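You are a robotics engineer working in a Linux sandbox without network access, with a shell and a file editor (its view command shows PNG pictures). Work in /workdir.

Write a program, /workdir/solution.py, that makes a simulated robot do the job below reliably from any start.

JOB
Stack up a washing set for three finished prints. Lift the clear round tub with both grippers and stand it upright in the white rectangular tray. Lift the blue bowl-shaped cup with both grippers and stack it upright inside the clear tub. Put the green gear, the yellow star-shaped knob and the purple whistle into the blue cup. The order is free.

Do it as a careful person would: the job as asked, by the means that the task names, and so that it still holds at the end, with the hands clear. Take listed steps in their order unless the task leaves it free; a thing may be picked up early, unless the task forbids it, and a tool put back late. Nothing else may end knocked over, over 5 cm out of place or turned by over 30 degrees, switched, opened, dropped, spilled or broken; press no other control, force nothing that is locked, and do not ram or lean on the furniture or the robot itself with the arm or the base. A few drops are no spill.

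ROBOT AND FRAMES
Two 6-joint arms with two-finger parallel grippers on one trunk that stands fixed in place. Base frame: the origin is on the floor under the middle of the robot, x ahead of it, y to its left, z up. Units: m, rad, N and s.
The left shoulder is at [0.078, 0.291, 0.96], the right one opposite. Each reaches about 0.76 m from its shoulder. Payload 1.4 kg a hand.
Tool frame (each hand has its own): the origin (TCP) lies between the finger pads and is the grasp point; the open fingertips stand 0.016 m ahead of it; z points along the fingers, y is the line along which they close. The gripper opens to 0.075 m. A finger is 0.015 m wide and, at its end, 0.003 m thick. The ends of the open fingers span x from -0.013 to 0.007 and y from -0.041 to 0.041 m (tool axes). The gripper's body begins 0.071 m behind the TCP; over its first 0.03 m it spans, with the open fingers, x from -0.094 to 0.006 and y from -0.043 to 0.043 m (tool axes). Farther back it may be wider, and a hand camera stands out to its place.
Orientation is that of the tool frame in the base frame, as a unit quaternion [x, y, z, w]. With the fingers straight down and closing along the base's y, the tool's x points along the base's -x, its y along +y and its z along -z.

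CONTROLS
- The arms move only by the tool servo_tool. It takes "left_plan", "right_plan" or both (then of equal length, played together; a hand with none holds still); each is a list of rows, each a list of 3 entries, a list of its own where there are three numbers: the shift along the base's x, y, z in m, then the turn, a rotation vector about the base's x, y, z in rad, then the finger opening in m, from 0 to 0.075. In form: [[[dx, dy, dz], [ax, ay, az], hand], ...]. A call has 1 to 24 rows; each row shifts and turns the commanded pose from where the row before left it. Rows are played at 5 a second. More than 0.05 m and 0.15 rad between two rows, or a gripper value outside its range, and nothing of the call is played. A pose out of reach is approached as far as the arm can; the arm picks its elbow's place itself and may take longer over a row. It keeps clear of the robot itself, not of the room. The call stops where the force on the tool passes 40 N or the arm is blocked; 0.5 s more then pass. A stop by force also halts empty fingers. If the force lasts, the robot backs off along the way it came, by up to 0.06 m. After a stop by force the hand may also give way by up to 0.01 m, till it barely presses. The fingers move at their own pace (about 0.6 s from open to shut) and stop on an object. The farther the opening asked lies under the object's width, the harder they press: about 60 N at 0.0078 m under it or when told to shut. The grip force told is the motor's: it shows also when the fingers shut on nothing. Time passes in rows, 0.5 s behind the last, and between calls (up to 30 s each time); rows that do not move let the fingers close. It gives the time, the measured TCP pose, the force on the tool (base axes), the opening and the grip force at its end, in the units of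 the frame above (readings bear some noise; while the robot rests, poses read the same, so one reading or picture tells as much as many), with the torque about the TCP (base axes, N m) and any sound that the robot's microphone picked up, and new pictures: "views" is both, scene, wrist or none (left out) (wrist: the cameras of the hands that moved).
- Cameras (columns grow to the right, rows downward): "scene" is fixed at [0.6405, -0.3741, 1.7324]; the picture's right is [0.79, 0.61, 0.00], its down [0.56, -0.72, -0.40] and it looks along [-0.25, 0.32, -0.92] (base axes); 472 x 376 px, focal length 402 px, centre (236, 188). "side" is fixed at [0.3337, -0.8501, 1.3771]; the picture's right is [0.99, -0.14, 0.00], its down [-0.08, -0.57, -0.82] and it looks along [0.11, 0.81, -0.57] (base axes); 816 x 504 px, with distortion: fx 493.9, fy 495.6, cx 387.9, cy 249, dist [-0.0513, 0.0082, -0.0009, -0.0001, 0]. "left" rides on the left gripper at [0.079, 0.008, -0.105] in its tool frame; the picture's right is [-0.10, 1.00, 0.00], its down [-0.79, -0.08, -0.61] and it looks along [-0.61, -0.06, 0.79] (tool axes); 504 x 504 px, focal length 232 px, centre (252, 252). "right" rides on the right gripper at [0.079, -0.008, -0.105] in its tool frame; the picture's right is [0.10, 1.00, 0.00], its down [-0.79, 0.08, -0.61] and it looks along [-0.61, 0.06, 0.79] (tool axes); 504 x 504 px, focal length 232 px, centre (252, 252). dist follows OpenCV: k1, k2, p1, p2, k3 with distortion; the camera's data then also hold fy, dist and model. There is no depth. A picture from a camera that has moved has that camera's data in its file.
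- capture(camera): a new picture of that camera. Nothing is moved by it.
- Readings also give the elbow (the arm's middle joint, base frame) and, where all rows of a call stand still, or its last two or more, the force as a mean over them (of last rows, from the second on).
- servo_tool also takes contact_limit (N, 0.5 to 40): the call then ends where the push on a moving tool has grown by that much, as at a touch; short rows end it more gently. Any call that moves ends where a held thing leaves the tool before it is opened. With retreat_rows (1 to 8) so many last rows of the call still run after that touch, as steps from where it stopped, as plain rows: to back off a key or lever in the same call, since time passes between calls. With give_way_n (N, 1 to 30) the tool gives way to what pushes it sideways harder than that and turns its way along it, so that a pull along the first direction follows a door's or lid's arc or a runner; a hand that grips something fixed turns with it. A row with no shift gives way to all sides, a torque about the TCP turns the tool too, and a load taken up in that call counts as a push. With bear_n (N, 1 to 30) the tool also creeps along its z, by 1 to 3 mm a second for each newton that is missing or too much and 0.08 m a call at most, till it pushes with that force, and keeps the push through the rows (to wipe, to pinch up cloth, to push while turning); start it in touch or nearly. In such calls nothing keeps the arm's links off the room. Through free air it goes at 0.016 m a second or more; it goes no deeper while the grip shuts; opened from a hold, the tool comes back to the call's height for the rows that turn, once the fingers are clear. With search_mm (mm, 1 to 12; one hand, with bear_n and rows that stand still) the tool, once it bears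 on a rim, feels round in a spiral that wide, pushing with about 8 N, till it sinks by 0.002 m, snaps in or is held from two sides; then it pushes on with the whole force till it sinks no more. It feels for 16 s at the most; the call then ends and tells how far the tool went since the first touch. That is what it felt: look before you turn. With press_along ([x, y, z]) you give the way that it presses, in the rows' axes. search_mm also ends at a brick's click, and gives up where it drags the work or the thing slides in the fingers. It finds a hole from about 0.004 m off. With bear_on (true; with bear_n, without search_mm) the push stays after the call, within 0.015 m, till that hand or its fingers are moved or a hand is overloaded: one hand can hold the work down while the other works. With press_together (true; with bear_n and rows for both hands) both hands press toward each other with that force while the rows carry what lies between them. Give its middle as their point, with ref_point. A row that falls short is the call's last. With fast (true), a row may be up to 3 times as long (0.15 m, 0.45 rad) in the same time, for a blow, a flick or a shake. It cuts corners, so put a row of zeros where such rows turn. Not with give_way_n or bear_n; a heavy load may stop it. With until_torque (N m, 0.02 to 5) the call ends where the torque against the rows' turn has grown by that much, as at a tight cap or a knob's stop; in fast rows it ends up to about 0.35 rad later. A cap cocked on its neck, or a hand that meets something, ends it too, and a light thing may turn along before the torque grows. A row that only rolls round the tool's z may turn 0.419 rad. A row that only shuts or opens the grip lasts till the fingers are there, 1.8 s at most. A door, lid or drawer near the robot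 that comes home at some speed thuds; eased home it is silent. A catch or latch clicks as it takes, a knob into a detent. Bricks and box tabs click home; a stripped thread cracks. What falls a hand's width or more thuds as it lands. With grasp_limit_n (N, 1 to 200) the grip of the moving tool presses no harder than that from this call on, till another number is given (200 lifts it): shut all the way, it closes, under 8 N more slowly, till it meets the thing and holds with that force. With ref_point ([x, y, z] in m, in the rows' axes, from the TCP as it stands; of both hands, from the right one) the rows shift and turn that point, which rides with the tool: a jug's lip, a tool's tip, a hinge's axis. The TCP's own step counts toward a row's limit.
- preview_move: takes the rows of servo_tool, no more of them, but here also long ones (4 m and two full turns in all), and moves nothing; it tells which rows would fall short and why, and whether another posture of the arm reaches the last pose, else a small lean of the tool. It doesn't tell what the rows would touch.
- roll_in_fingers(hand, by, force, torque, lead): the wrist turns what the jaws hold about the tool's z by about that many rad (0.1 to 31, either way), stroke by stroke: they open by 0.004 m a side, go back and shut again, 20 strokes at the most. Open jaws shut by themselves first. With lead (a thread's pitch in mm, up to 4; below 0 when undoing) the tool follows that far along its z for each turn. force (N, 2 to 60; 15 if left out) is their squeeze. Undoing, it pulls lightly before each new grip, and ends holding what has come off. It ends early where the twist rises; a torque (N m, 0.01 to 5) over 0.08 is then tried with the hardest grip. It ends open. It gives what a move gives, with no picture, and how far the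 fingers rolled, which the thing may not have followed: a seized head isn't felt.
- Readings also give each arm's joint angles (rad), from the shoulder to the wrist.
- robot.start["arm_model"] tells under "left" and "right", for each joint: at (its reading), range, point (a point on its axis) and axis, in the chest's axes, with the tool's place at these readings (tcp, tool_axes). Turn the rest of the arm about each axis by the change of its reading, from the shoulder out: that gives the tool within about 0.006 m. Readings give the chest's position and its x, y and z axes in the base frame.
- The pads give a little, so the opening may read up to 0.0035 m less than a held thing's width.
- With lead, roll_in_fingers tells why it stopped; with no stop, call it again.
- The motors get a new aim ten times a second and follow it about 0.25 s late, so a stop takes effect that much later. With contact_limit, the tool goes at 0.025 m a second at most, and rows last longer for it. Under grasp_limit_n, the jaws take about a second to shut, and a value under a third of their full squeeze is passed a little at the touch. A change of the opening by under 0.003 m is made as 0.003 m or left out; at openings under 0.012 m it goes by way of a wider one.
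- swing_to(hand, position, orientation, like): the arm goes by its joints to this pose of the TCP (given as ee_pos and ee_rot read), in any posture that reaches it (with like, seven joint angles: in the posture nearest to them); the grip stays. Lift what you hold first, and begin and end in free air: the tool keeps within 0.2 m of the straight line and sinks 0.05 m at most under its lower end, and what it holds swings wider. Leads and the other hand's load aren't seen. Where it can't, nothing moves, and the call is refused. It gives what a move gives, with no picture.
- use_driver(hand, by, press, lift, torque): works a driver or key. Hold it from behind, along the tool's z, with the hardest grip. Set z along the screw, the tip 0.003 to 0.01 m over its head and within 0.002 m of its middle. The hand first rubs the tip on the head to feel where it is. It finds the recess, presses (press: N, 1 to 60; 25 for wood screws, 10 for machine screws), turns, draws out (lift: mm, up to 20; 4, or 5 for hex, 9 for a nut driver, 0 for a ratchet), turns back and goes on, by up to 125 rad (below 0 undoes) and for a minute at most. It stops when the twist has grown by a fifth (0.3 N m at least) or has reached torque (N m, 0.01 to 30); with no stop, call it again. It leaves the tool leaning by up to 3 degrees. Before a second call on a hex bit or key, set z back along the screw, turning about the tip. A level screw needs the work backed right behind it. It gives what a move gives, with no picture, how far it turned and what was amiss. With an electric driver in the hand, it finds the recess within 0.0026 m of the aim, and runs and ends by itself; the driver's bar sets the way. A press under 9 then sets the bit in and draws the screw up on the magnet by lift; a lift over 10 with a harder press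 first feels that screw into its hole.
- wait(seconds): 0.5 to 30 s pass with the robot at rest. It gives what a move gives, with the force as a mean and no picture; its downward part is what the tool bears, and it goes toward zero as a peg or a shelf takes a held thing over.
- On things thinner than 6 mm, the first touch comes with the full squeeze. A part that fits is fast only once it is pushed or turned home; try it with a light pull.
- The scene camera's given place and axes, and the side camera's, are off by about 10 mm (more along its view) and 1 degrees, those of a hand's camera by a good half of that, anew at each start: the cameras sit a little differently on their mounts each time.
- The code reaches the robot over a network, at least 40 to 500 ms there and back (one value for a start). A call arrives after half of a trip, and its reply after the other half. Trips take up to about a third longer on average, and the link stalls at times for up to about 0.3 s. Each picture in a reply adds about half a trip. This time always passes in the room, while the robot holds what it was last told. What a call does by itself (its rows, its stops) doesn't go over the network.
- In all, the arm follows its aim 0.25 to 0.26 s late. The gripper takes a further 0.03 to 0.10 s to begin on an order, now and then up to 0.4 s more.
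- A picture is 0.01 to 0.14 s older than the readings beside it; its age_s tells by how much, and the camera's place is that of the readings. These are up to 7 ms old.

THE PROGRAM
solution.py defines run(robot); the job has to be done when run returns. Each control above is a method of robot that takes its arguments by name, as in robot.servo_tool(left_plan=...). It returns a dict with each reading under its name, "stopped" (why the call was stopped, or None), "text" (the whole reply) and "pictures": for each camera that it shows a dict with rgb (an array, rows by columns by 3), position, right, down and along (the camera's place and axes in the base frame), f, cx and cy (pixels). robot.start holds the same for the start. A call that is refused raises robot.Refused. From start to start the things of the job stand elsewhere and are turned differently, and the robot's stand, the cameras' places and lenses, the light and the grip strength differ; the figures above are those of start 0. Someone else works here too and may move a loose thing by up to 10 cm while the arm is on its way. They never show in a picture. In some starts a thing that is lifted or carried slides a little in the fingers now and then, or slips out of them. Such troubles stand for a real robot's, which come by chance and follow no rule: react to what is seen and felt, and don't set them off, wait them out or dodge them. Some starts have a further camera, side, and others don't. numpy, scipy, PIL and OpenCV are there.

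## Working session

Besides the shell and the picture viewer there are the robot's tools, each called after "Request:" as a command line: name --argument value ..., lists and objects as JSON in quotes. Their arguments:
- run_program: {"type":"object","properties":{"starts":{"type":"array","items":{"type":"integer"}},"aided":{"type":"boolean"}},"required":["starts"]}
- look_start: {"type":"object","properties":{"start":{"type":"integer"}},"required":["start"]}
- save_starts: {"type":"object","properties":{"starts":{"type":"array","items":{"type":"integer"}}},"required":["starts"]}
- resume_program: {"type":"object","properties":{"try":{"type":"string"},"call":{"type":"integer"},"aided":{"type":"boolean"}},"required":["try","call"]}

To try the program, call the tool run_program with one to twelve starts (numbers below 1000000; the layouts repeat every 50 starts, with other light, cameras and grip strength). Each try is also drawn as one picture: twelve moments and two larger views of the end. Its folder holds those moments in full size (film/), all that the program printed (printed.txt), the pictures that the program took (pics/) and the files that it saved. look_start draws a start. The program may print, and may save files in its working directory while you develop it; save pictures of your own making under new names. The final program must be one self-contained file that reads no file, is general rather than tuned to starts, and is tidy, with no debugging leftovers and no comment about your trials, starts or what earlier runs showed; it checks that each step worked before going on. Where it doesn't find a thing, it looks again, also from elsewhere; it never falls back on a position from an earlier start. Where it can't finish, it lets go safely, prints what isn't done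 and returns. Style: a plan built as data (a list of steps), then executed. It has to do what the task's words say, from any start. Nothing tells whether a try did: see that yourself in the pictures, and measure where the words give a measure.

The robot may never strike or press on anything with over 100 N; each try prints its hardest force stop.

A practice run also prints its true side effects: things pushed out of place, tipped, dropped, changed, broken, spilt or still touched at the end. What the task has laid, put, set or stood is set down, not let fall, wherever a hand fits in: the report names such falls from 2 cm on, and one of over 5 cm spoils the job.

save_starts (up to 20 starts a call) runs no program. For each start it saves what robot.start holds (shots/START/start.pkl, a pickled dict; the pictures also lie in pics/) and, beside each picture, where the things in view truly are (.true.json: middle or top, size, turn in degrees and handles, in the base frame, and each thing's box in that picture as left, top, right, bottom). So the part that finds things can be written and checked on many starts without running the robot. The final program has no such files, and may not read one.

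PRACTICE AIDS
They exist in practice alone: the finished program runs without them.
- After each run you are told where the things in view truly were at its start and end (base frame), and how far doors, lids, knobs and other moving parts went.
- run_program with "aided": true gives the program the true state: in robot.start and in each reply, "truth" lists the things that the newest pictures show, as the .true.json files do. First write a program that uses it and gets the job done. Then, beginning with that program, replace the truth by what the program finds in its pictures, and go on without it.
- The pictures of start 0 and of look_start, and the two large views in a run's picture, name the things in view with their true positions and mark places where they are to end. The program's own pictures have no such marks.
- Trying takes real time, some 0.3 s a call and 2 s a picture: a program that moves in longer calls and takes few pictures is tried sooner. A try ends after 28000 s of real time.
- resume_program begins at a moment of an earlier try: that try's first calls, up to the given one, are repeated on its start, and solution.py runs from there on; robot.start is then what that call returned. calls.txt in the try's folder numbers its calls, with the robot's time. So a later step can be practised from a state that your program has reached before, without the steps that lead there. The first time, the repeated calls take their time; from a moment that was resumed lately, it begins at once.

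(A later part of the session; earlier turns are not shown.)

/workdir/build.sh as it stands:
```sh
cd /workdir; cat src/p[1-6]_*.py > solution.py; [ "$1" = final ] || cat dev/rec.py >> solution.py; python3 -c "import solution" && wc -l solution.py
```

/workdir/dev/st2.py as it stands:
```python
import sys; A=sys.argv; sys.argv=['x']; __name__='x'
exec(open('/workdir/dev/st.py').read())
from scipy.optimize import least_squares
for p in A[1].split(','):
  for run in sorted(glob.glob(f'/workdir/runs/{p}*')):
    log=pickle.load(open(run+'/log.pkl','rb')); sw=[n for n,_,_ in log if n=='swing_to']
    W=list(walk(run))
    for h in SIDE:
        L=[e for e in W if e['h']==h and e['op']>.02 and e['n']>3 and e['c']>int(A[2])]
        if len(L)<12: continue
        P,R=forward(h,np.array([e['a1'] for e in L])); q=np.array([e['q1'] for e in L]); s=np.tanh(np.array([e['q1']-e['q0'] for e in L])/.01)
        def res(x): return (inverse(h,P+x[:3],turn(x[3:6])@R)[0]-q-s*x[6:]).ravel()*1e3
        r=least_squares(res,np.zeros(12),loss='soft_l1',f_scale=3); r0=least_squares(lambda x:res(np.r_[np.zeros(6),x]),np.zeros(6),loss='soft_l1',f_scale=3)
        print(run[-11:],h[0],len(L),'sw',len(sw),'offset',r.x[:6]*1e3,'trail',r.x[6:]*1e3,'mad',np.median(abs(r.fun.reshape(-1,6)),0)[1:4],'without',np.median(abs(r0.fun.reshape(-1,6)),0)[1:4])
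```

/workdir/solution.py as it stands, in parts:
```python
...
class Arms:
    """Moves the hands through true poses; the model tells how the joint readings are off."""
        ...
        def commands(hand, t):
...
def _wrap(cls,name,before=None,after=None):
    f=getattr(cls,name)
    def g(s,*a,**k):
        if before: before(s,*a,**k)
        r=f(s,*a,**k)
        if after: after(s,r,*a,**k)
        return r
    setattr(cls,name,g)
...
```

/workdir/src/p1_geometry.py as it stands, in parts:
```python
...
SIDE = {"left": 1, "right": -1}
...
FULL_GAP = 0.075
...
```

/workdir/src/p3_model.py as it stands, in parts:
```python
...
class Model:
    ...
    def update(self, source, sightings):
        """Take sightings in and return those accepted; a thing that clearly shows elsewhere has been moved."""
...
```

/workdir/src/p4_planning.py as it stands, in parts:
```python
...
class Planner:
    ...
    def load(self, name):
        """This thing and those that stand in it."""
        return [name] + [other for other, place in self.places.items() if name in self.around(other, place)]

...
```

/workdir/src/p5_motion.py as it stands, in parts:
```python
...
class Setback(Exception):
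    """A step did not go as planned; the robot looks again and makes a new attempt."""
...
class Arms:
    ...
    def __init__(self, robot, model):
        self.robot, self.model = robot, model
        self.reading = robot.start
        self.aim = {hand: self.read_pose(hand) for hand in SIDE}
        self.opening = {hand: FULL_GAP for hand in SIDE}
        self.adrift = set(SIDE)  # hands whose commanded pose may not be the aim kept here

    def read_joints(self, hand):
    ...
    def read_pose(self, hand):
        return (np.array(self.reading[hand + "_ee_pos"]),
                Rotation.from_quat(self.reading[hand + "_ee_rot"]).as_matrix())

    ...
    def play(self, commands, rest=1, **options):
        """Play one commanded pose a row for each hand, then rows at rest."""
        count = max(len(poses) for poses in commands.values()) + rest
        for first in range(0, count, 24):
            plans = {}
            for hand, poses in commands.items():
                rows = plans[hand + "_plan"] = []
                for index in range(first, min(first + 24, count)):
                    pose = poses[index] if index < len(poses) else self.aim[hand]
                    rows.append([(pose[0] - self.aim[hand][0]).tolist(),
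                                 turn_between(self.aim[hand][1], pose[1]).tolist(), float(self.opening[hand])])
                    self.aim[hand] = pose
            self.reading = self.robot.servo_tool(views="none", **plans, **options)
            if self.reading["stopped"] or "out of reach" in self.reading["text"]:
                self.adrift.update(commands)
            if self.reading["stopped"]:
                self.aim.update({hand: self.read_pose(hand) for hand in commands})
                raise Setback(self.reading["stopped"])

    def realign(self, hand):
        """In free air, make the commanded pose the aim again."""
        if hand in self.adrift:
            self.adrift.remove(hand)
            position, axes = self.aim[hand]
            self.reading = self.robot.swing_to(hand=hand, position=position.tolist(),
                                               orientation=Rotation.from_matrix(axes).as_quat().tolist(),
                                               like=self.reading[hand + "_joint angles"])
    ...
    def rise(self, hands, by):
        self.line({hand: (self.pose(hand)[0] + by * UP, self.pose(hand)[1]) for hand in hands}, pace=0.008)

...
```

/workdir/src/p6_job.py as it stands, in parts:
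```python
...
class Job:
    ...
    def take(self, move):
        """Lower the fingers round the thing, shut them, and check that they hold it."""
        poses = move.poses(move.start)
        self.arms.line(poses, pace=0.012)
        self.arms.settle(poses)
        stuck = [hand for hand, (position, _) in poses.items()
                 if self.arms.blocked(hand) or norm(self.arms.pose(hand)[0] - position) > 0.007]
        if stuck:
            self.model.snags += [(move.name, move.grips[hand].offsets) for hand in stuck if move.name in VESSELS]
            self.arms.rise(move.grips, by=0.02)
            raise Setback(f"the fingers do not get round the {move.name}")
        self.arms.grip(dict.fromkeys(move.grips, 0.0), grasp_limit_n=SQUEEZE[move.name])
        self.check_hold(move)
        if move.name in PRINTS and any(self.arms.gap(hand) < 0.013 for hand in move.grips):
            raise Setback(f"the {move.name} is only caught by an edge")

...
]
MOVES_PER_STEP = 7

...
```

```bash
cd /workdir; python3 - <<'E'
import pickle,numpy as np
np.set_printoptions(precision=4,suppress=True,linewidth=200)
log=pickle.load(open('runs/021_start21/log.pkl','rb')); c=0
aim={h:np.array(log[0][2][h+'_ee_pos']) for h in('left','right')}
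for n,kw,r in log[1:]:
    if n.startswith('note'): continue
    c+=1
    if n=='swing_to': aim[kw['hand']]=np.array(kw['position'])
    if n=='servo_tool':
        for h in aim:
            if h+'_plan' in kw: aim[h]=aim[h]+np.sum([x[0] for x in kw[h+'_plan']],0)
    if 'right_ee_pos' in r and 14<c<48: print(c,n,np.array(r['right_ee_pos']),(aim['right']-r['right_ee_pos'])*1e3,r['right_joint angles'])
    if c==41: print(r['text'])
E
```

```text
15 servo_tool [0.4279 0.0399 0.9574] [-1.1919 -0.1245 -1.873 ] [0.737, 0.827, 0.0, 0.745, 1.218, 1.539, -0.019]
17 servo_tool [ 0.2538 -0.3289  1.0024] [-3.3122 -0.4077 -0.1545] [-0.131, -0.14, 0.0, 1.862, 1.398, 1.553, -0.143]
19 servo_tool [ 0.2536 -0.3289  1.0023] [-3.1122 -0.4077 -0.0545] [-0.133, -0.141, 0.0, 1.864, 1.398, 1.553, -0.143]
20 servo_tool [ 0.2536 -0.3289  1.0022] [-3.1122 -0.4077  0.0455] [-0.133, -0.141, 0.0, 1.864, 1.398, 1.553, -0.143]
22 servo_tool [ 0.2535 -0.329   1.0022] [-3.0122 -0.3077  0.0455] [-0.133, -0.141, 0.0, 1.864, 1.398, 1.553, -0.143]
23 servo_tool [ 0.2535 -0.329   1.0022] [-3.0122 -0.3077  0.0455] [-0.133, -0.141, 0.0, 1.864, 1.398, 1.553, -0.143]
24 servo_tool [ 0.2534 -0.329   1.0022] [-2.9122 -0.3077  0.0455] [-0.133, -0.141, 0.0, 1.864, 1.398, 1.553, -0.143]
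25 servo_tool [ 0.2533 -0.329   1.0021] [-2.8122 -0.3077  0.1455] [-0.133, -0.141, 0.0, 1.866, 1.398, 1.553, -0.143]
26 servo_tool [ 0.2531 -0.3292  1.0022] [-2.6122 -0.1077  0.0455] [-0.133, -0.141, 0.0, 1.866, 1.398, 1.553, -0.143]
28 servo_tool [ 0.2531 -0.3292  1.0022] [-2.6122 -0.1077  0.0455] [-0.133, -0.141, 0.0, 1.866, 1.398, 1.553, -0.143]
29 servo_tool [ 0.2531 -0.3291  1.0021] [-2.6122 -0.2077  0.1455] [-0.133, -0.141, 0.0, 1.866, 1.398, 1.553, -0.143]
30 servo_tool [ 0.253  -0.3291  1.0021] [-2.5122 -0.2077  0.1455] [-0.133, -0.141, 0.0, 1.866, 1.398, 1.553, -0.143]
31 servo_tool [ 0.253  -0.3291  1.0021] [-2.5122 -0.2077  0.1455] [-0.133, -0.141, 0.0, 1.866, 1.398, 1.553, -0.143]
32 servo_tool [ 0.253  -0.3291  1.002 ] [-2.5122 -0.2077  0.2455] [-0.133, -0.141, 0.0, 1.866, 1.398, 1.553, -0.143]
33 servo_tool [ 0.2529 -0.3291  1.002 ] [-2.4122 -0.2077  0.2455] [-0.133, -0.141, 0.0, 1.866, 1.398, 1.553, -0.143]
35 servo_tool [ 0.2528 -0.3291  1.002 ] [-2.3122 -0.2077  0.2455] [-0.133, -0.141, 0.0, 1.868, 1.398, 1.553, -0.143]
36 servo_tool [ 0.2527 -0.3291  1.002 ] [-2.2122 -0.2077  0.2455] [-0.133, -0.141, 0.0, 1.868, 1.398, 1.553, -0.143]
38 servo_tool [ 0.2527 -0.3291  1.0019] [-2.2122 -0.2077  0.3455] [-0.133, -0.141, 0.0, 1.868, 1.398, 1.553, -0.143]
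39 servo_tool [ 0.2527 -0.3291  1.0019] [-2.2122 -0.2077  0.3455] [-0.133, -0.141, 0.0, 1.868, 1.398, 1.553, -0.143]
40 servo_tool [ 0.2527 -0.3291  1.0019] [-2.2122 -0.2077  0.3455] [-0.133, -0.141, 0.0, 1.868, 1.398, 1.553, -0.143]
41 servo_tool [ 0.2526 -0.3291  1.0019] [-2.1122 -0.2077  0.3455] [-0.133, -0.141, 0.0, 1.868, 1.398, 1.553, -0.143]
time_s: 80.6
left_ee_pos: [0.6666, 0.0722, 0.8581]
left_ee_rot: [-0.015, 0.92, -0.018, 0.391]
left_force: [-1.0, 1.1, -1.3]
left_moment: [0.03, 0.01, 0.06]
left_finger_gap: 0.0007
left_grasp_force: 0.0
left_joint angles: [0.407, 1.143, 0.0, 0.712, 0.52, 1.838, 0.33]
left_elbow: [0.299, 0.1971, 1.07]
right_ee_pos: [0.2526, -0.3291, 1.0019]
right_ee_rot: [-0.005, 1.0, 0.008, 0.01]
right_force: [1.6, 0.6, 1.1]
right_moment: [-0.02, 0.01, 0.02]
right_finger_gap: 0.0275
right_grasp_force: 0.0
right_joint angles: [-0.133, -0.141, 0.0, 1.868, 1.398, 1.553, -0.143]
right_elbow: [0.0428, -0.2981, 1.221]
left joints allow a turn about the tool's z of: [2.443, -1.745]
chest position: [-0.0001, -0.0, 0.9601]
chest axes: [[1.0, 0.0, 0.0], [0.0, 1.0, 0.0], [0.0, 0.0, 1.0]]
stopped in row 10 (left hand): the held thing left the tool; the commanded pose is now the measured one
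42 servo_tool [ 0.2527 -0.3289  1.0019] [-2.2122 -0.4077  0.3455] [-0.131, -0.141, 0.0, 1.868, 1.398, 1.553, -0.143]
43 servo_tool [ 0.2527 -0.3289  1.0019] [-2.2122 -0.4077  0.3455] [-0.131, -0.141, 0.0, 1.868, 1.398, 1.553, -0.143]
44 servo_tool [ 0.2527 -0.3289  1.0019] [-2.2122 -0.4077  0.3455] [-0.131, -0.141, 0.0, 1.868, 1.398, 1.553, -0.143]
45 servo_tool [ 0.2527 -0.3289  1.0019] [-2.2122 -0.4077  0.3455] [-0.131, -0.141, 0.0, 1.868, 1.398, 1.553, -0.143]
46 swing_to [ 0.2527 -0.3289  1.0019] [-2.2122 -0.4077  0.3455] [-0.131, -0.141, 0.0, 1.868, 1.398, 1.553, -0.143]
```

```bash
cd /workdir; python3 - <<'E'
import re
p='src/p5_motion.py'; s=open(p).read()
old='''            if self.reading["stopped"] or "out of reach" in self.reading["text"]:
                self.adrift.update(commands)
            if self.reading["stopped"]:
                self.aim.update({hand: self.read_pose(hand) for hand in commands})
                raise Setback(self.reading["stopped"])
'''
new='''            if self.reading["stopped"]:
                self.start_afresh()
                raise Setback(self.reading["stopped"])
            if "out of reach" in self.reading["text"]:
                self.adrift.update(commands)

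    def start_afresh(self):
        """At the start and after a stop, both hands are commanded to about where they are."""
        self.aim = {hand: self.read_pose(hand) for hand in SIDE}
        self.adrift = set(SIDE)  # hands whose commanded pose may not be the aim kept here
'''
assert old in s; s=s.replace(old,new)
old='''        self.aim = {hand: self.read_pose(hand) for hand in SIDE}
        self.opening = {hand: FULL_GAP for hand in SIDE}
        self.adrift = set(SIDE)  # hands whose commanded pose may not be the aim kept here
'''
new='''        self.opening = {hand: FULL_GAP for hand in SIDE}
        self.start_afresh()
'''
assert old in s; s=s.replace(old,new)
open(p,'w').write(s)
p='src/p6_job.py'; s=open(p).read()
old='''            self.arms.rise(move.grips, by=0.02)
            raise Setback(f"the fingers do not get round'''
new='''            self.arms.adrift.update(stuck)
            self.arms.rise(move.grips, by=0.02)
            raise Setback(f"the fingers do not get round'''
assert old in s; s=s.replace(old,new)
s=s.replace("MOVES_PER_STEP = 7","MOVES_PER_STEP = 10")
open(p,'w').write(s)
E
sh build.sh; cat dev/show.py
```

```text
1693 solution.py
import sys,glob,pickle,numpy as np
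sys.path[:0]=['/workdir/dev']
from data import NM
np.set_printoptions(precision=3,suppress=True,linewidth=170)
def show(run,lvl):
    log=pickle.load(open(run+'/log.pkl','rb')); T={}; call=0; rd=None; inv={v:k for k,v in NM.items()}; pics=0
    print('==',run)
    for i,(n,kw,r) in enumerate(log):
        for t in r.get('truth',[]):
            if 'centre' in t and t['name'] in inv: T[inv[t['name']]]=t
        if 'left_ee_pos' in r: rd=r
        if not n.startswith('note') and n!='start': call+=1
        if n=='note:move': print(call,f"{rd['time_s']:.0f}s",kw['text'])
        if n=='note:setback': print(call,'  !!',kw['why'])
        if n=='note:release': rel=kw; gaps=[rd[h+'_finger_gap'] for h in kw['hands']]
        if n=='note:peek' and rel['name'] in T: t=T[rel['name']]; print(call,'     release at',t['centre'],'foot',round((t['foot_top_z'][0]-.75)*1000),'tilt',t['tilt'],'gap',gaps)
        if n=='note:confirm' and lvl>1: print(call,'   confirm',kw['name'])
        if n=='note:seen' and lvl>1:
            print(call,'      ',kw['src'],' '.join(f"{k[:3]}{np.round((kw['places'][k][:2]-T[k]['centre'][:2])*1000).astype(int) if k in T else ''}" for k in kw['found']),'MISS' if set(kw['wanted'])-set(kw['found']) else '',*sorted(set(kw['wanted'])-set(kw['found'])))
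if __name__=='__main__':
    for run in sorted(glob.glob(f'/workdir/runs/{sys.argv[1]}*'),key=lambda s:int(s.split('start')[-1])): show(run,int(sys.argv[2]) if sys.argv[2:] else 1)
```

Request:
run_program --starts '[21,71]'

```text
start 21: the program ran to its end; ended at 391 s after 194 calls; force stops 0; side effects: none; picture: runs/022_start21/film.png
truly, at the start (base frame, m): wash tub middle [0.644, -0.173, 0.795], turned -177.0 degrees; done output tray top [0.601, -0.467, 0.753], turned -168.0 degrees; weighing cup middle [0.537, 0.163, 0.78], turned -153.0 degrees; wash tub top [0.644, -0.173, 0.752], turned -177.0 degrees; printed gear middle [0.518, -0.027, 0.759], turned 27.0 degrees; printed knob middle [0.505, -0.206, 0.763], turned 128.0 degrees; printed whistle middle [0.663, 0.086, 0.758], turned -40.0 degrees
truly, at the end (base frame, m): wash tub middle [0.57, -0.474, 0.799], turned -174.0 degrees; done output tray top [0.602, -0.46, 0.753], turned -168.0 degrees; weighing cup middle [0.572, -0.471, 0.788], turned -133.0 degrees; wash tub top [0.57, -0.474, 0.756], turned -174.0 degrees; printed gear middle [0.573, -0.471, 0.771], turned 46.0 degrees; printed knob middle [0.575, -0.473, 0.809], turned 148.0 degrees; printed whistle middle [0.578, -0.475, 0.788], turned 16.0 degrees; output tray middle [0.602, -0.46, 0.77], turned -168.0 degrees
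truly, parts that move: red roller wheel crush rib slides from 0 (shut) to 6 (open) mm: 0 at the start, 0 to 0 on the way, 0 at the end; white roller wheel crush rib slides from 0 (shut) to 6 (open) mm: 0 at the start, 0 to 0 on the way, 0 at the end; insert press power switch turns from -7 (shut) to 7 (open) degrees: -7 at the start, -7 to -7 on the way, -7 at the end; hot air gun trigger slides from 0 (shut) to 6 (open) mm: -0 at the start, -0 to -0 on the way, -0 at the end
The washing set is stacked.
cpu 32

start 71: the program ran to its end; ended at 390 s after 197 calls; force stops 0; side effects: none; picture: runs/022_start71/film.png
truly, at the start (base frame, m): wash tub middle [0.644, -0.173, 0.795], turned -177.0 degrees; done output tray top [0.601, -0.467, 0.753], turned -168.0 degrees; weighing cup middle [0.537, 0.163, 0.78], turned -153.0 degrees; wash tub top [0.644, -0.173, 0.752], turned -177.0 degrees; printed gear middle [0.518, -0.027, 0.759], turned 27.0 degrees; printed knob middle [0.505, -0.206, 0.763], turned 128.0 degrees; printed whistle middle [0.663, 0.086, 0.758], turned -40.0 degrees
truly, at the end (base frame, m): wash tub middle [0.57, -0.475, 0.799], turned -175.0 degrees; done output tray top [0.601, -0.461, 0.753], turned -167.0 degrees; weighing cup middle [0.573, -0.47, 0.788], turned -142.0 degrees; wash tub top [0.57, -0.475, 0.756], turned -175.0 degrees; printed gear middle [0.573, -0.469, 0.771], turned 40.0 degrees; printed knob middle [0.567, -0.485, 0.79], turned 157.0 degrees; printed whistle middle [0.577, -0.461, 0.778], turned 15.0 degrees; output tray middle [0.601, -0.461, 0.77], turned -167.0 degrees
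truly, parts that move: yellow housing pilot wall slides from 0 (shut) to 6 (open) mm: 0 at the start, 0 to 0 on the way, 0 at the end; teal housing pilot wall slides from 0 (shut) to 6 (open) mm: 0 at the start, 0 to 0 on the way, 0 at the end; red roller wheel crush rib slides from 0 (shut) to 6 (open) mm: 0 at the start, 0 to 0 on the way, 0 at the end; white roller wheel crush rib slides from 0 (shut) to 6 (open) mm: 0 at the start, 0 to 0 on the way, 0 at the end; hot air gun trigger slides from 0 (shut) to 6 (open) mm: -0 at the start, -0 to -0 on the way, -0 at the end
The washing set is stacked.
cpu 32
```

```bash
cd /workdir; export OMP_NUM_THREADS=1 OPENBLAS_NUM_THREADS=1; python3 dev/show.py 022 1
```

```text
== /workdir/runs/022_start21
18 31s carry gear [ 0.515 -0.027]->[0.534 0.163] z9 T0 ['l h-60 t30 l0'] c0.5
37 67s carry whistle [0.663 0.087]->[0.56  0.035] z0 T0 ['l h0 t45 l0'] c5.4
54 102s carry whistle [0.552 0.029]->[0.534 0.167] z19 T0 ['l h-10 t30 l0'] c0.4
70 134s carry knob [ 0.503 -0.205]->[ 0.5   -0.055] z0 T0 ['r h-20 t20 l0'] c0.0
85 167s carry knob [ 0.499 -0.054]->[0.534 0.168] z33 T0 ['l h-60 t30 l0'] c0.2
102 200s slide cup [0.534 0.168]->[0.53 0.08] z0 T0 ['l h-90 t20 l7'] c0.0
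114 229s slide tub [ 0.642 -0.172]->[ 0.545 -0.055] z0 T0 ['r h53 t30 l-3'] c0.3
128 260s carry cup [0.528 0.085]->[ 0.548 -0.058] z20 T15 ['l h-30 t35 l-7', 'r h-7 t30 l12'] c10.0
146 298s slide tray [ 0.599 -0.467]->[ 0.545 -0.235] z0 T0 ['r h12 t25 l0'] c0.1
159 327s carry tub [ 0.546 -0.061]->[ 0.511 -0.247] z3 T0 ['l h-30 t60 l-3', 'r h-15 t20 l3'] c3.1
179 363s slide tray [ 0.546 -0.241]->[ 0.598 -0.468] z0 T0 ['r h12 t35 l0'] c4.4
== /workdir/runs/022_start71
18 31s carry gear [ 0.516 -0.026]->[0.534 0.164] z9 T0 ['l h-60 t30 l0'] c0.5
34 64s carry whistle [0.663 0.088]->[0.56  0.035] z0 T0 ['l h0 t45 l0'] c5.2
48 96s carry whistle [0.552 0.03 ]->[0.534 0.171] z19 T0 ['l h-10 t30 l0'] c0.4
65 128s carry knob [ 0.504 -0.204]->[ 0.5   -0.055] z0 T0 ['r h-20 t20 l0'] c0.0
80 161s carry knob [ 0.501 -0.057]->[0.532 0.174] z33 T0 ['l h-50 t30 l0'] c0.2
98 195s slide cup [0.532 0.175]->[0.53 0.08] z0 T0 ['l h-90 t20 l7'] c0.0
111 225s slide tub [ 0.641 -0.17 ]->[ 0.545 -0.055] z0 T0 ['r h53 t30 l-3'] c0.2
122 252s carry cup [0.529 0.085]->[ 0.55  -0.057] z20 T15 ['l h-30 t35 l-7', 'r h-7 t30 l12'] c10.2
145 295s slide tray [ 0.6   -0.466]->[ 0.545 -0.235] z0 T0 ['r h12 t25 l0'] c0.1
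158 324s carry tub [ 0.546 -0.059]->[ 0.51  -0.246] z3 T0 ['l h-30 t60 l-3', 'r h-15 t20 l3'] c3.0
182 363s slide tray [ 0.545 -0.238]->[ 0.599 -0.467] z0 T0 ['r h12 t35 l0'] c4.4
```

View /workdir/runs/022_start21/film.png

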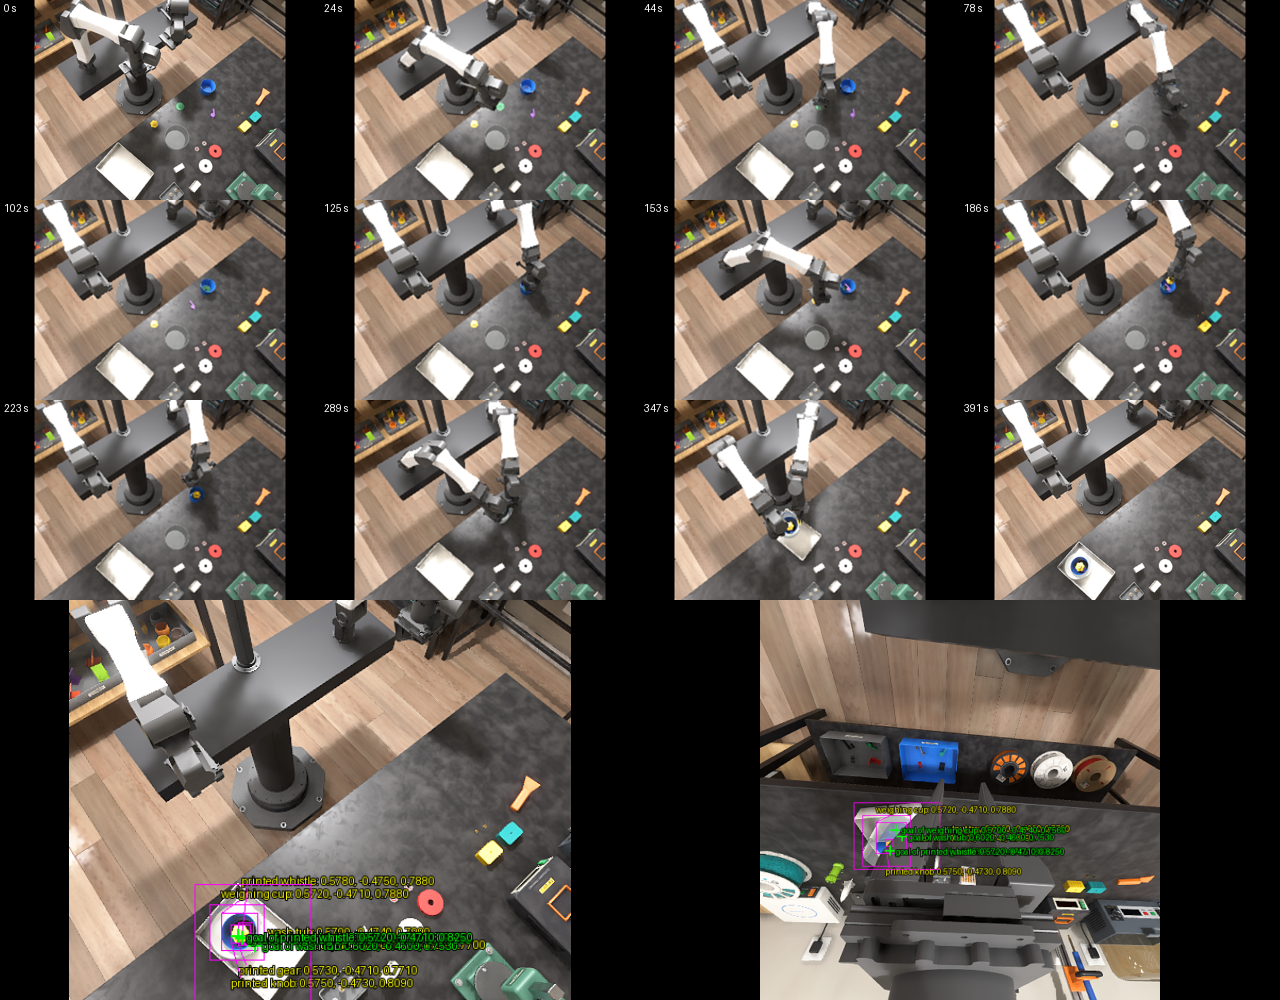

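```bash
cd /workdir; cat > dev/stop.py <<'E'

# ---- dev only: provoke a stop while one hand carries the first print
_play=Arms.play; _armed=[0]
def _play2(s,commands,rest=1,**o):
    if _armed[0]==1 and any(len(p)>4 for p in commands.values()):
        _armed[0]=2; o['contact_limit']=0.5
    return _play(s,commands,rest,**o)
Arms.play=_play2
def _arm(s,m):
    if _armed[0]==0: _armed[0]=1
_wrap(Job,'bring_over',_arm)
E
sh build.sh; cat dev/stop.py >> solution.py; python3 -c "import solution"
```

```text
1693 solution.py
```

Request:
run_program --starts '[121]' --aided true

```text
start 121: the program ran to its end; ended at 427 s after 233 calls; force stops 0; side effects: none; picture: runs/023_start121/film.png
truly, at the start (base frame, m): wash tub middle [0.644, -0.173, 0.795], turned -177.0 degrees; done output tray top [0.601, -0.467, 0.753], turned -168.0 degrees; weighing cup middle [0.537, 0.163, 0.78], turned -153.0 degrees; wash tub top [0.644, -0.173, 0.752], turned -177.0 degrees; printed gear middle [0.518, -0.027, 0.759], turned 27.0 degrees; printed knob middle [0.505, -0.206, 0.763], turned 128.0 degrees; printed whistle middle [0.663, 0.086, 0.758], turned -40.0 degrees
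truly, at the end (base frame, m): wash tub middle [0.571, -0.469, 0.799], turned -177.0 degrees; done output tray top [0.602, -0.458, 0.753], turned -167.0 degrees; weighing cup middle [0.582, -0.465, 0.788], turned -136.0 degrees; wash tub top [0.571, -0.469, 0.756], turned -177.0 degrees; printed gear middle [0.584, -0.469, 0.771], turned 40.0 degrees; printed knob middle [0.567, -0.472, 0.79], turned 134.0 degrees; printed whistle middle [0.588, -0.453, 0.782], turned -23.0 degrees; output tray middle [0.602, -0.458, 0.77], turned -167.0 degrees
truly, parts that move: red roller wheel crush rib slides from 0 (shut) to 6 (open) mm: 0 at the start, 0 to 0 on the way, 0 at the end; white roller wheel crush rib slides from 0 (shut) to 6 (open) mm: 0 at the start, 0 to 0 on the way, 0 at the end; insert press power switch turns from -7 (shut) to 7 (open) degrees: -7 at the start, -7 to -7 on the way, -7 at the end; hot air gun trigger slides from 0 (shut) to 6 (open) mm: -0 at the start, -0 to -0 on the way, -0 at the end
put the gear into the cup: stopped in row 1 (left hand): the force on the tool changed by as much as was asked; the commanded pose now lies on the row's line, as far along as the tool got
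The washing set is stacked.
cpu 31
```

```bash
cd /workdir; export OMP_NUM_THREADS=1 OPENBLAS_NUM_THREADS=1; python3 dev/show.py 023 1; python3 dev/st2.py 023 50; python3 dev/st2.py 022 7
```

```text
== /workdir/runs/023_start121
18 31s carry gear [ 0.513 -0.024]->[0.531 0.166] z9 T0 ['l h-60 t30 l0'] c0.5
27   !! stopped in row 1 (left hand): the force on the tool changed by as much as was asked; the commanded pose now lies on the row's line, as far along as the tool got
31      release at [0.523, -0.024, 0.759] foot 0 tilt 0 gap [0.0168]
38 66s carry gear [ 0.518 -0.022]->[0.532 0.166] z9 T0 ['l h-60 t30 l0'] c0.5
50      release at [0.538, 0.161, 0.77] foot 11 tilt 0 gap [0.0168]
55 98s carry whistle [0.66  0.089]->[0.56  0.065] z0 T0 ['l h0 t45 l0'] c4.6
70      release at [0.552, 0.055, 0.759] foot 1 tilt 0 gap [0.0232]
75 135s carry whistle [0.549 0.059]->[0.533 0.168] z19 T0 ['l h-10 t25 l0'] c0.1
91      release at [0.538, 0.163, 0.781] foot 23 tilt 0 gap [0.023]
96 169s carry knob [ 0.504 -0.204]->[ 0.5   -0.055] z0 T0 ['r h-20 t20 l0'] c0.0
106      release at [0.504, -0.058, 0.764] foot 1 tilt 1 gap [0.0165]
111 200s carry knob [ 0.502 -0.057]->[0.534 0.168] z33 T0 ['l h-50 t30 l0'] c0.2
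127      release at [0.543, 0.165, 0.796] foot 31 tilt 6 gap [0.0168]
132 236s slide cup [0.537 0.169]->[0.53 0.08] z0 T0 ['l h-90 t20 l7'] c0.0
140      release at [0.535, 0.078, 0.781] foot 0 tilt 1 gap [0.0037]
145 265s slide tub [ 0.64 -0.17]->[ 0.545 -0.055] z0 T0 ['r h53 t30 l-3'] c0.2
152      release at [0.548, -0.062, 0.796] foot 0 tilt 1 gap [0.0025]
157 292s carry cup [0.531 0.082]->[ 0.549 -0.06 ] z20 T15 ['l h-30 t35 l-7', 'r h-7 t30 l12'] c10.3
177      release at [0.556, -0.068, 0.798] foot 16 tilt 2 gap [0.0032, 0.0043]
182 336s slide tray [ 0.599 -0.467]->[ 0.545 -0.25 ] z0 T0 ['r h12 t25 l0'] c0.1
191      release at [0.548, -0.255, 0.77] foot 0 tilt 0 gap [0.0025]
196 364s carry tub [ 0.544 -0.066]->[ 0.511 -0.261] z3 T0 ['l h-22 t60 l-7', 'r h-7 t20 l3'] c3.9
213      release at [0.515, -0.265, 0.8] foot 3 tilt 1 gap [0.004, 0.005]
219 402s slide tray [ 0.545 -0.256]->[ 0.598 -0.467] z0 T0 ['r h12 t25 l0'] c4.6
228      release at [0.602, -0.458, 0.77] foot 0 tilt 0 gap [0.0025]
23_start121 l 37 sw 4 offset [ 0.3 -1.1 -0.7  1.   2.1 -2.6] trail [ 3.1 13.8  7.4  5.9  6.1  4.2] mad [3.8 4.9 5.4] without [4.8 8.6 5.2]
23_start121 r 34 sw 4 offset [-0.7  0.3  0.3  0.7  3.   0.5] trail [ 1.3 11.2  7.7  5.4  5.2  4.8] mad [4.2 4.4 4.3] without [4.4 5.4 4.7]
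022_start21 l 44 sw 2 offset [-0.4 -0.  -0.7 -0.7  1.8  0.4] trail [ 4.  14.   6.2  6.7  5.4  5.2] mad [3.2 5.9 3.3] without [3.3 6.7 3.8]
022_start21 r 37 sw 2 offset [-0.3  0.2 -0.8  0.9  3.1 -0.2] trail [ 2.2 11.9  8.   4.3  4.7  3.8] mad [4.  4.7 4.8] without [6.1 5.4 5.5]
022_start71 l 43 sw 2 offset [ 0.7 -0.1  0.8 -0.1 -0.4 -1.7] trail [ 5.2 13.   6.2  5.1  5.1  2.5] mad [2.9 5.9 4.1] without [4.1 6.1 6.7]
022_start71 r 36 sw 2 offset [-0.2 -0.3  1.4 -0.6  0.3  0.6] trail [3.1 9.7 7.5 6.2 4.9 4.3] mad [3.6 4.2 4.5] without [3.4 4.9 6.7]
```

```bash
cd /workdir; sh build.sh final; grep -n -i -E "dev only|pickle|open\(|truth|debug|start [0-9]|trial" solution.py; awk 'length>120' solution.py | wc -l; tail -5 solution.py; cp solution.py dev/final_a.py
```

```text
1647 solution.py
0
            try:
                action()
            except (Setback, robot.Refused) as reason:
                print(f"{step.words}: {reason}")
    print("Not done: " + "; ".join(step.words for step in undone()) if undone() else "The washing set is stacked.")
```

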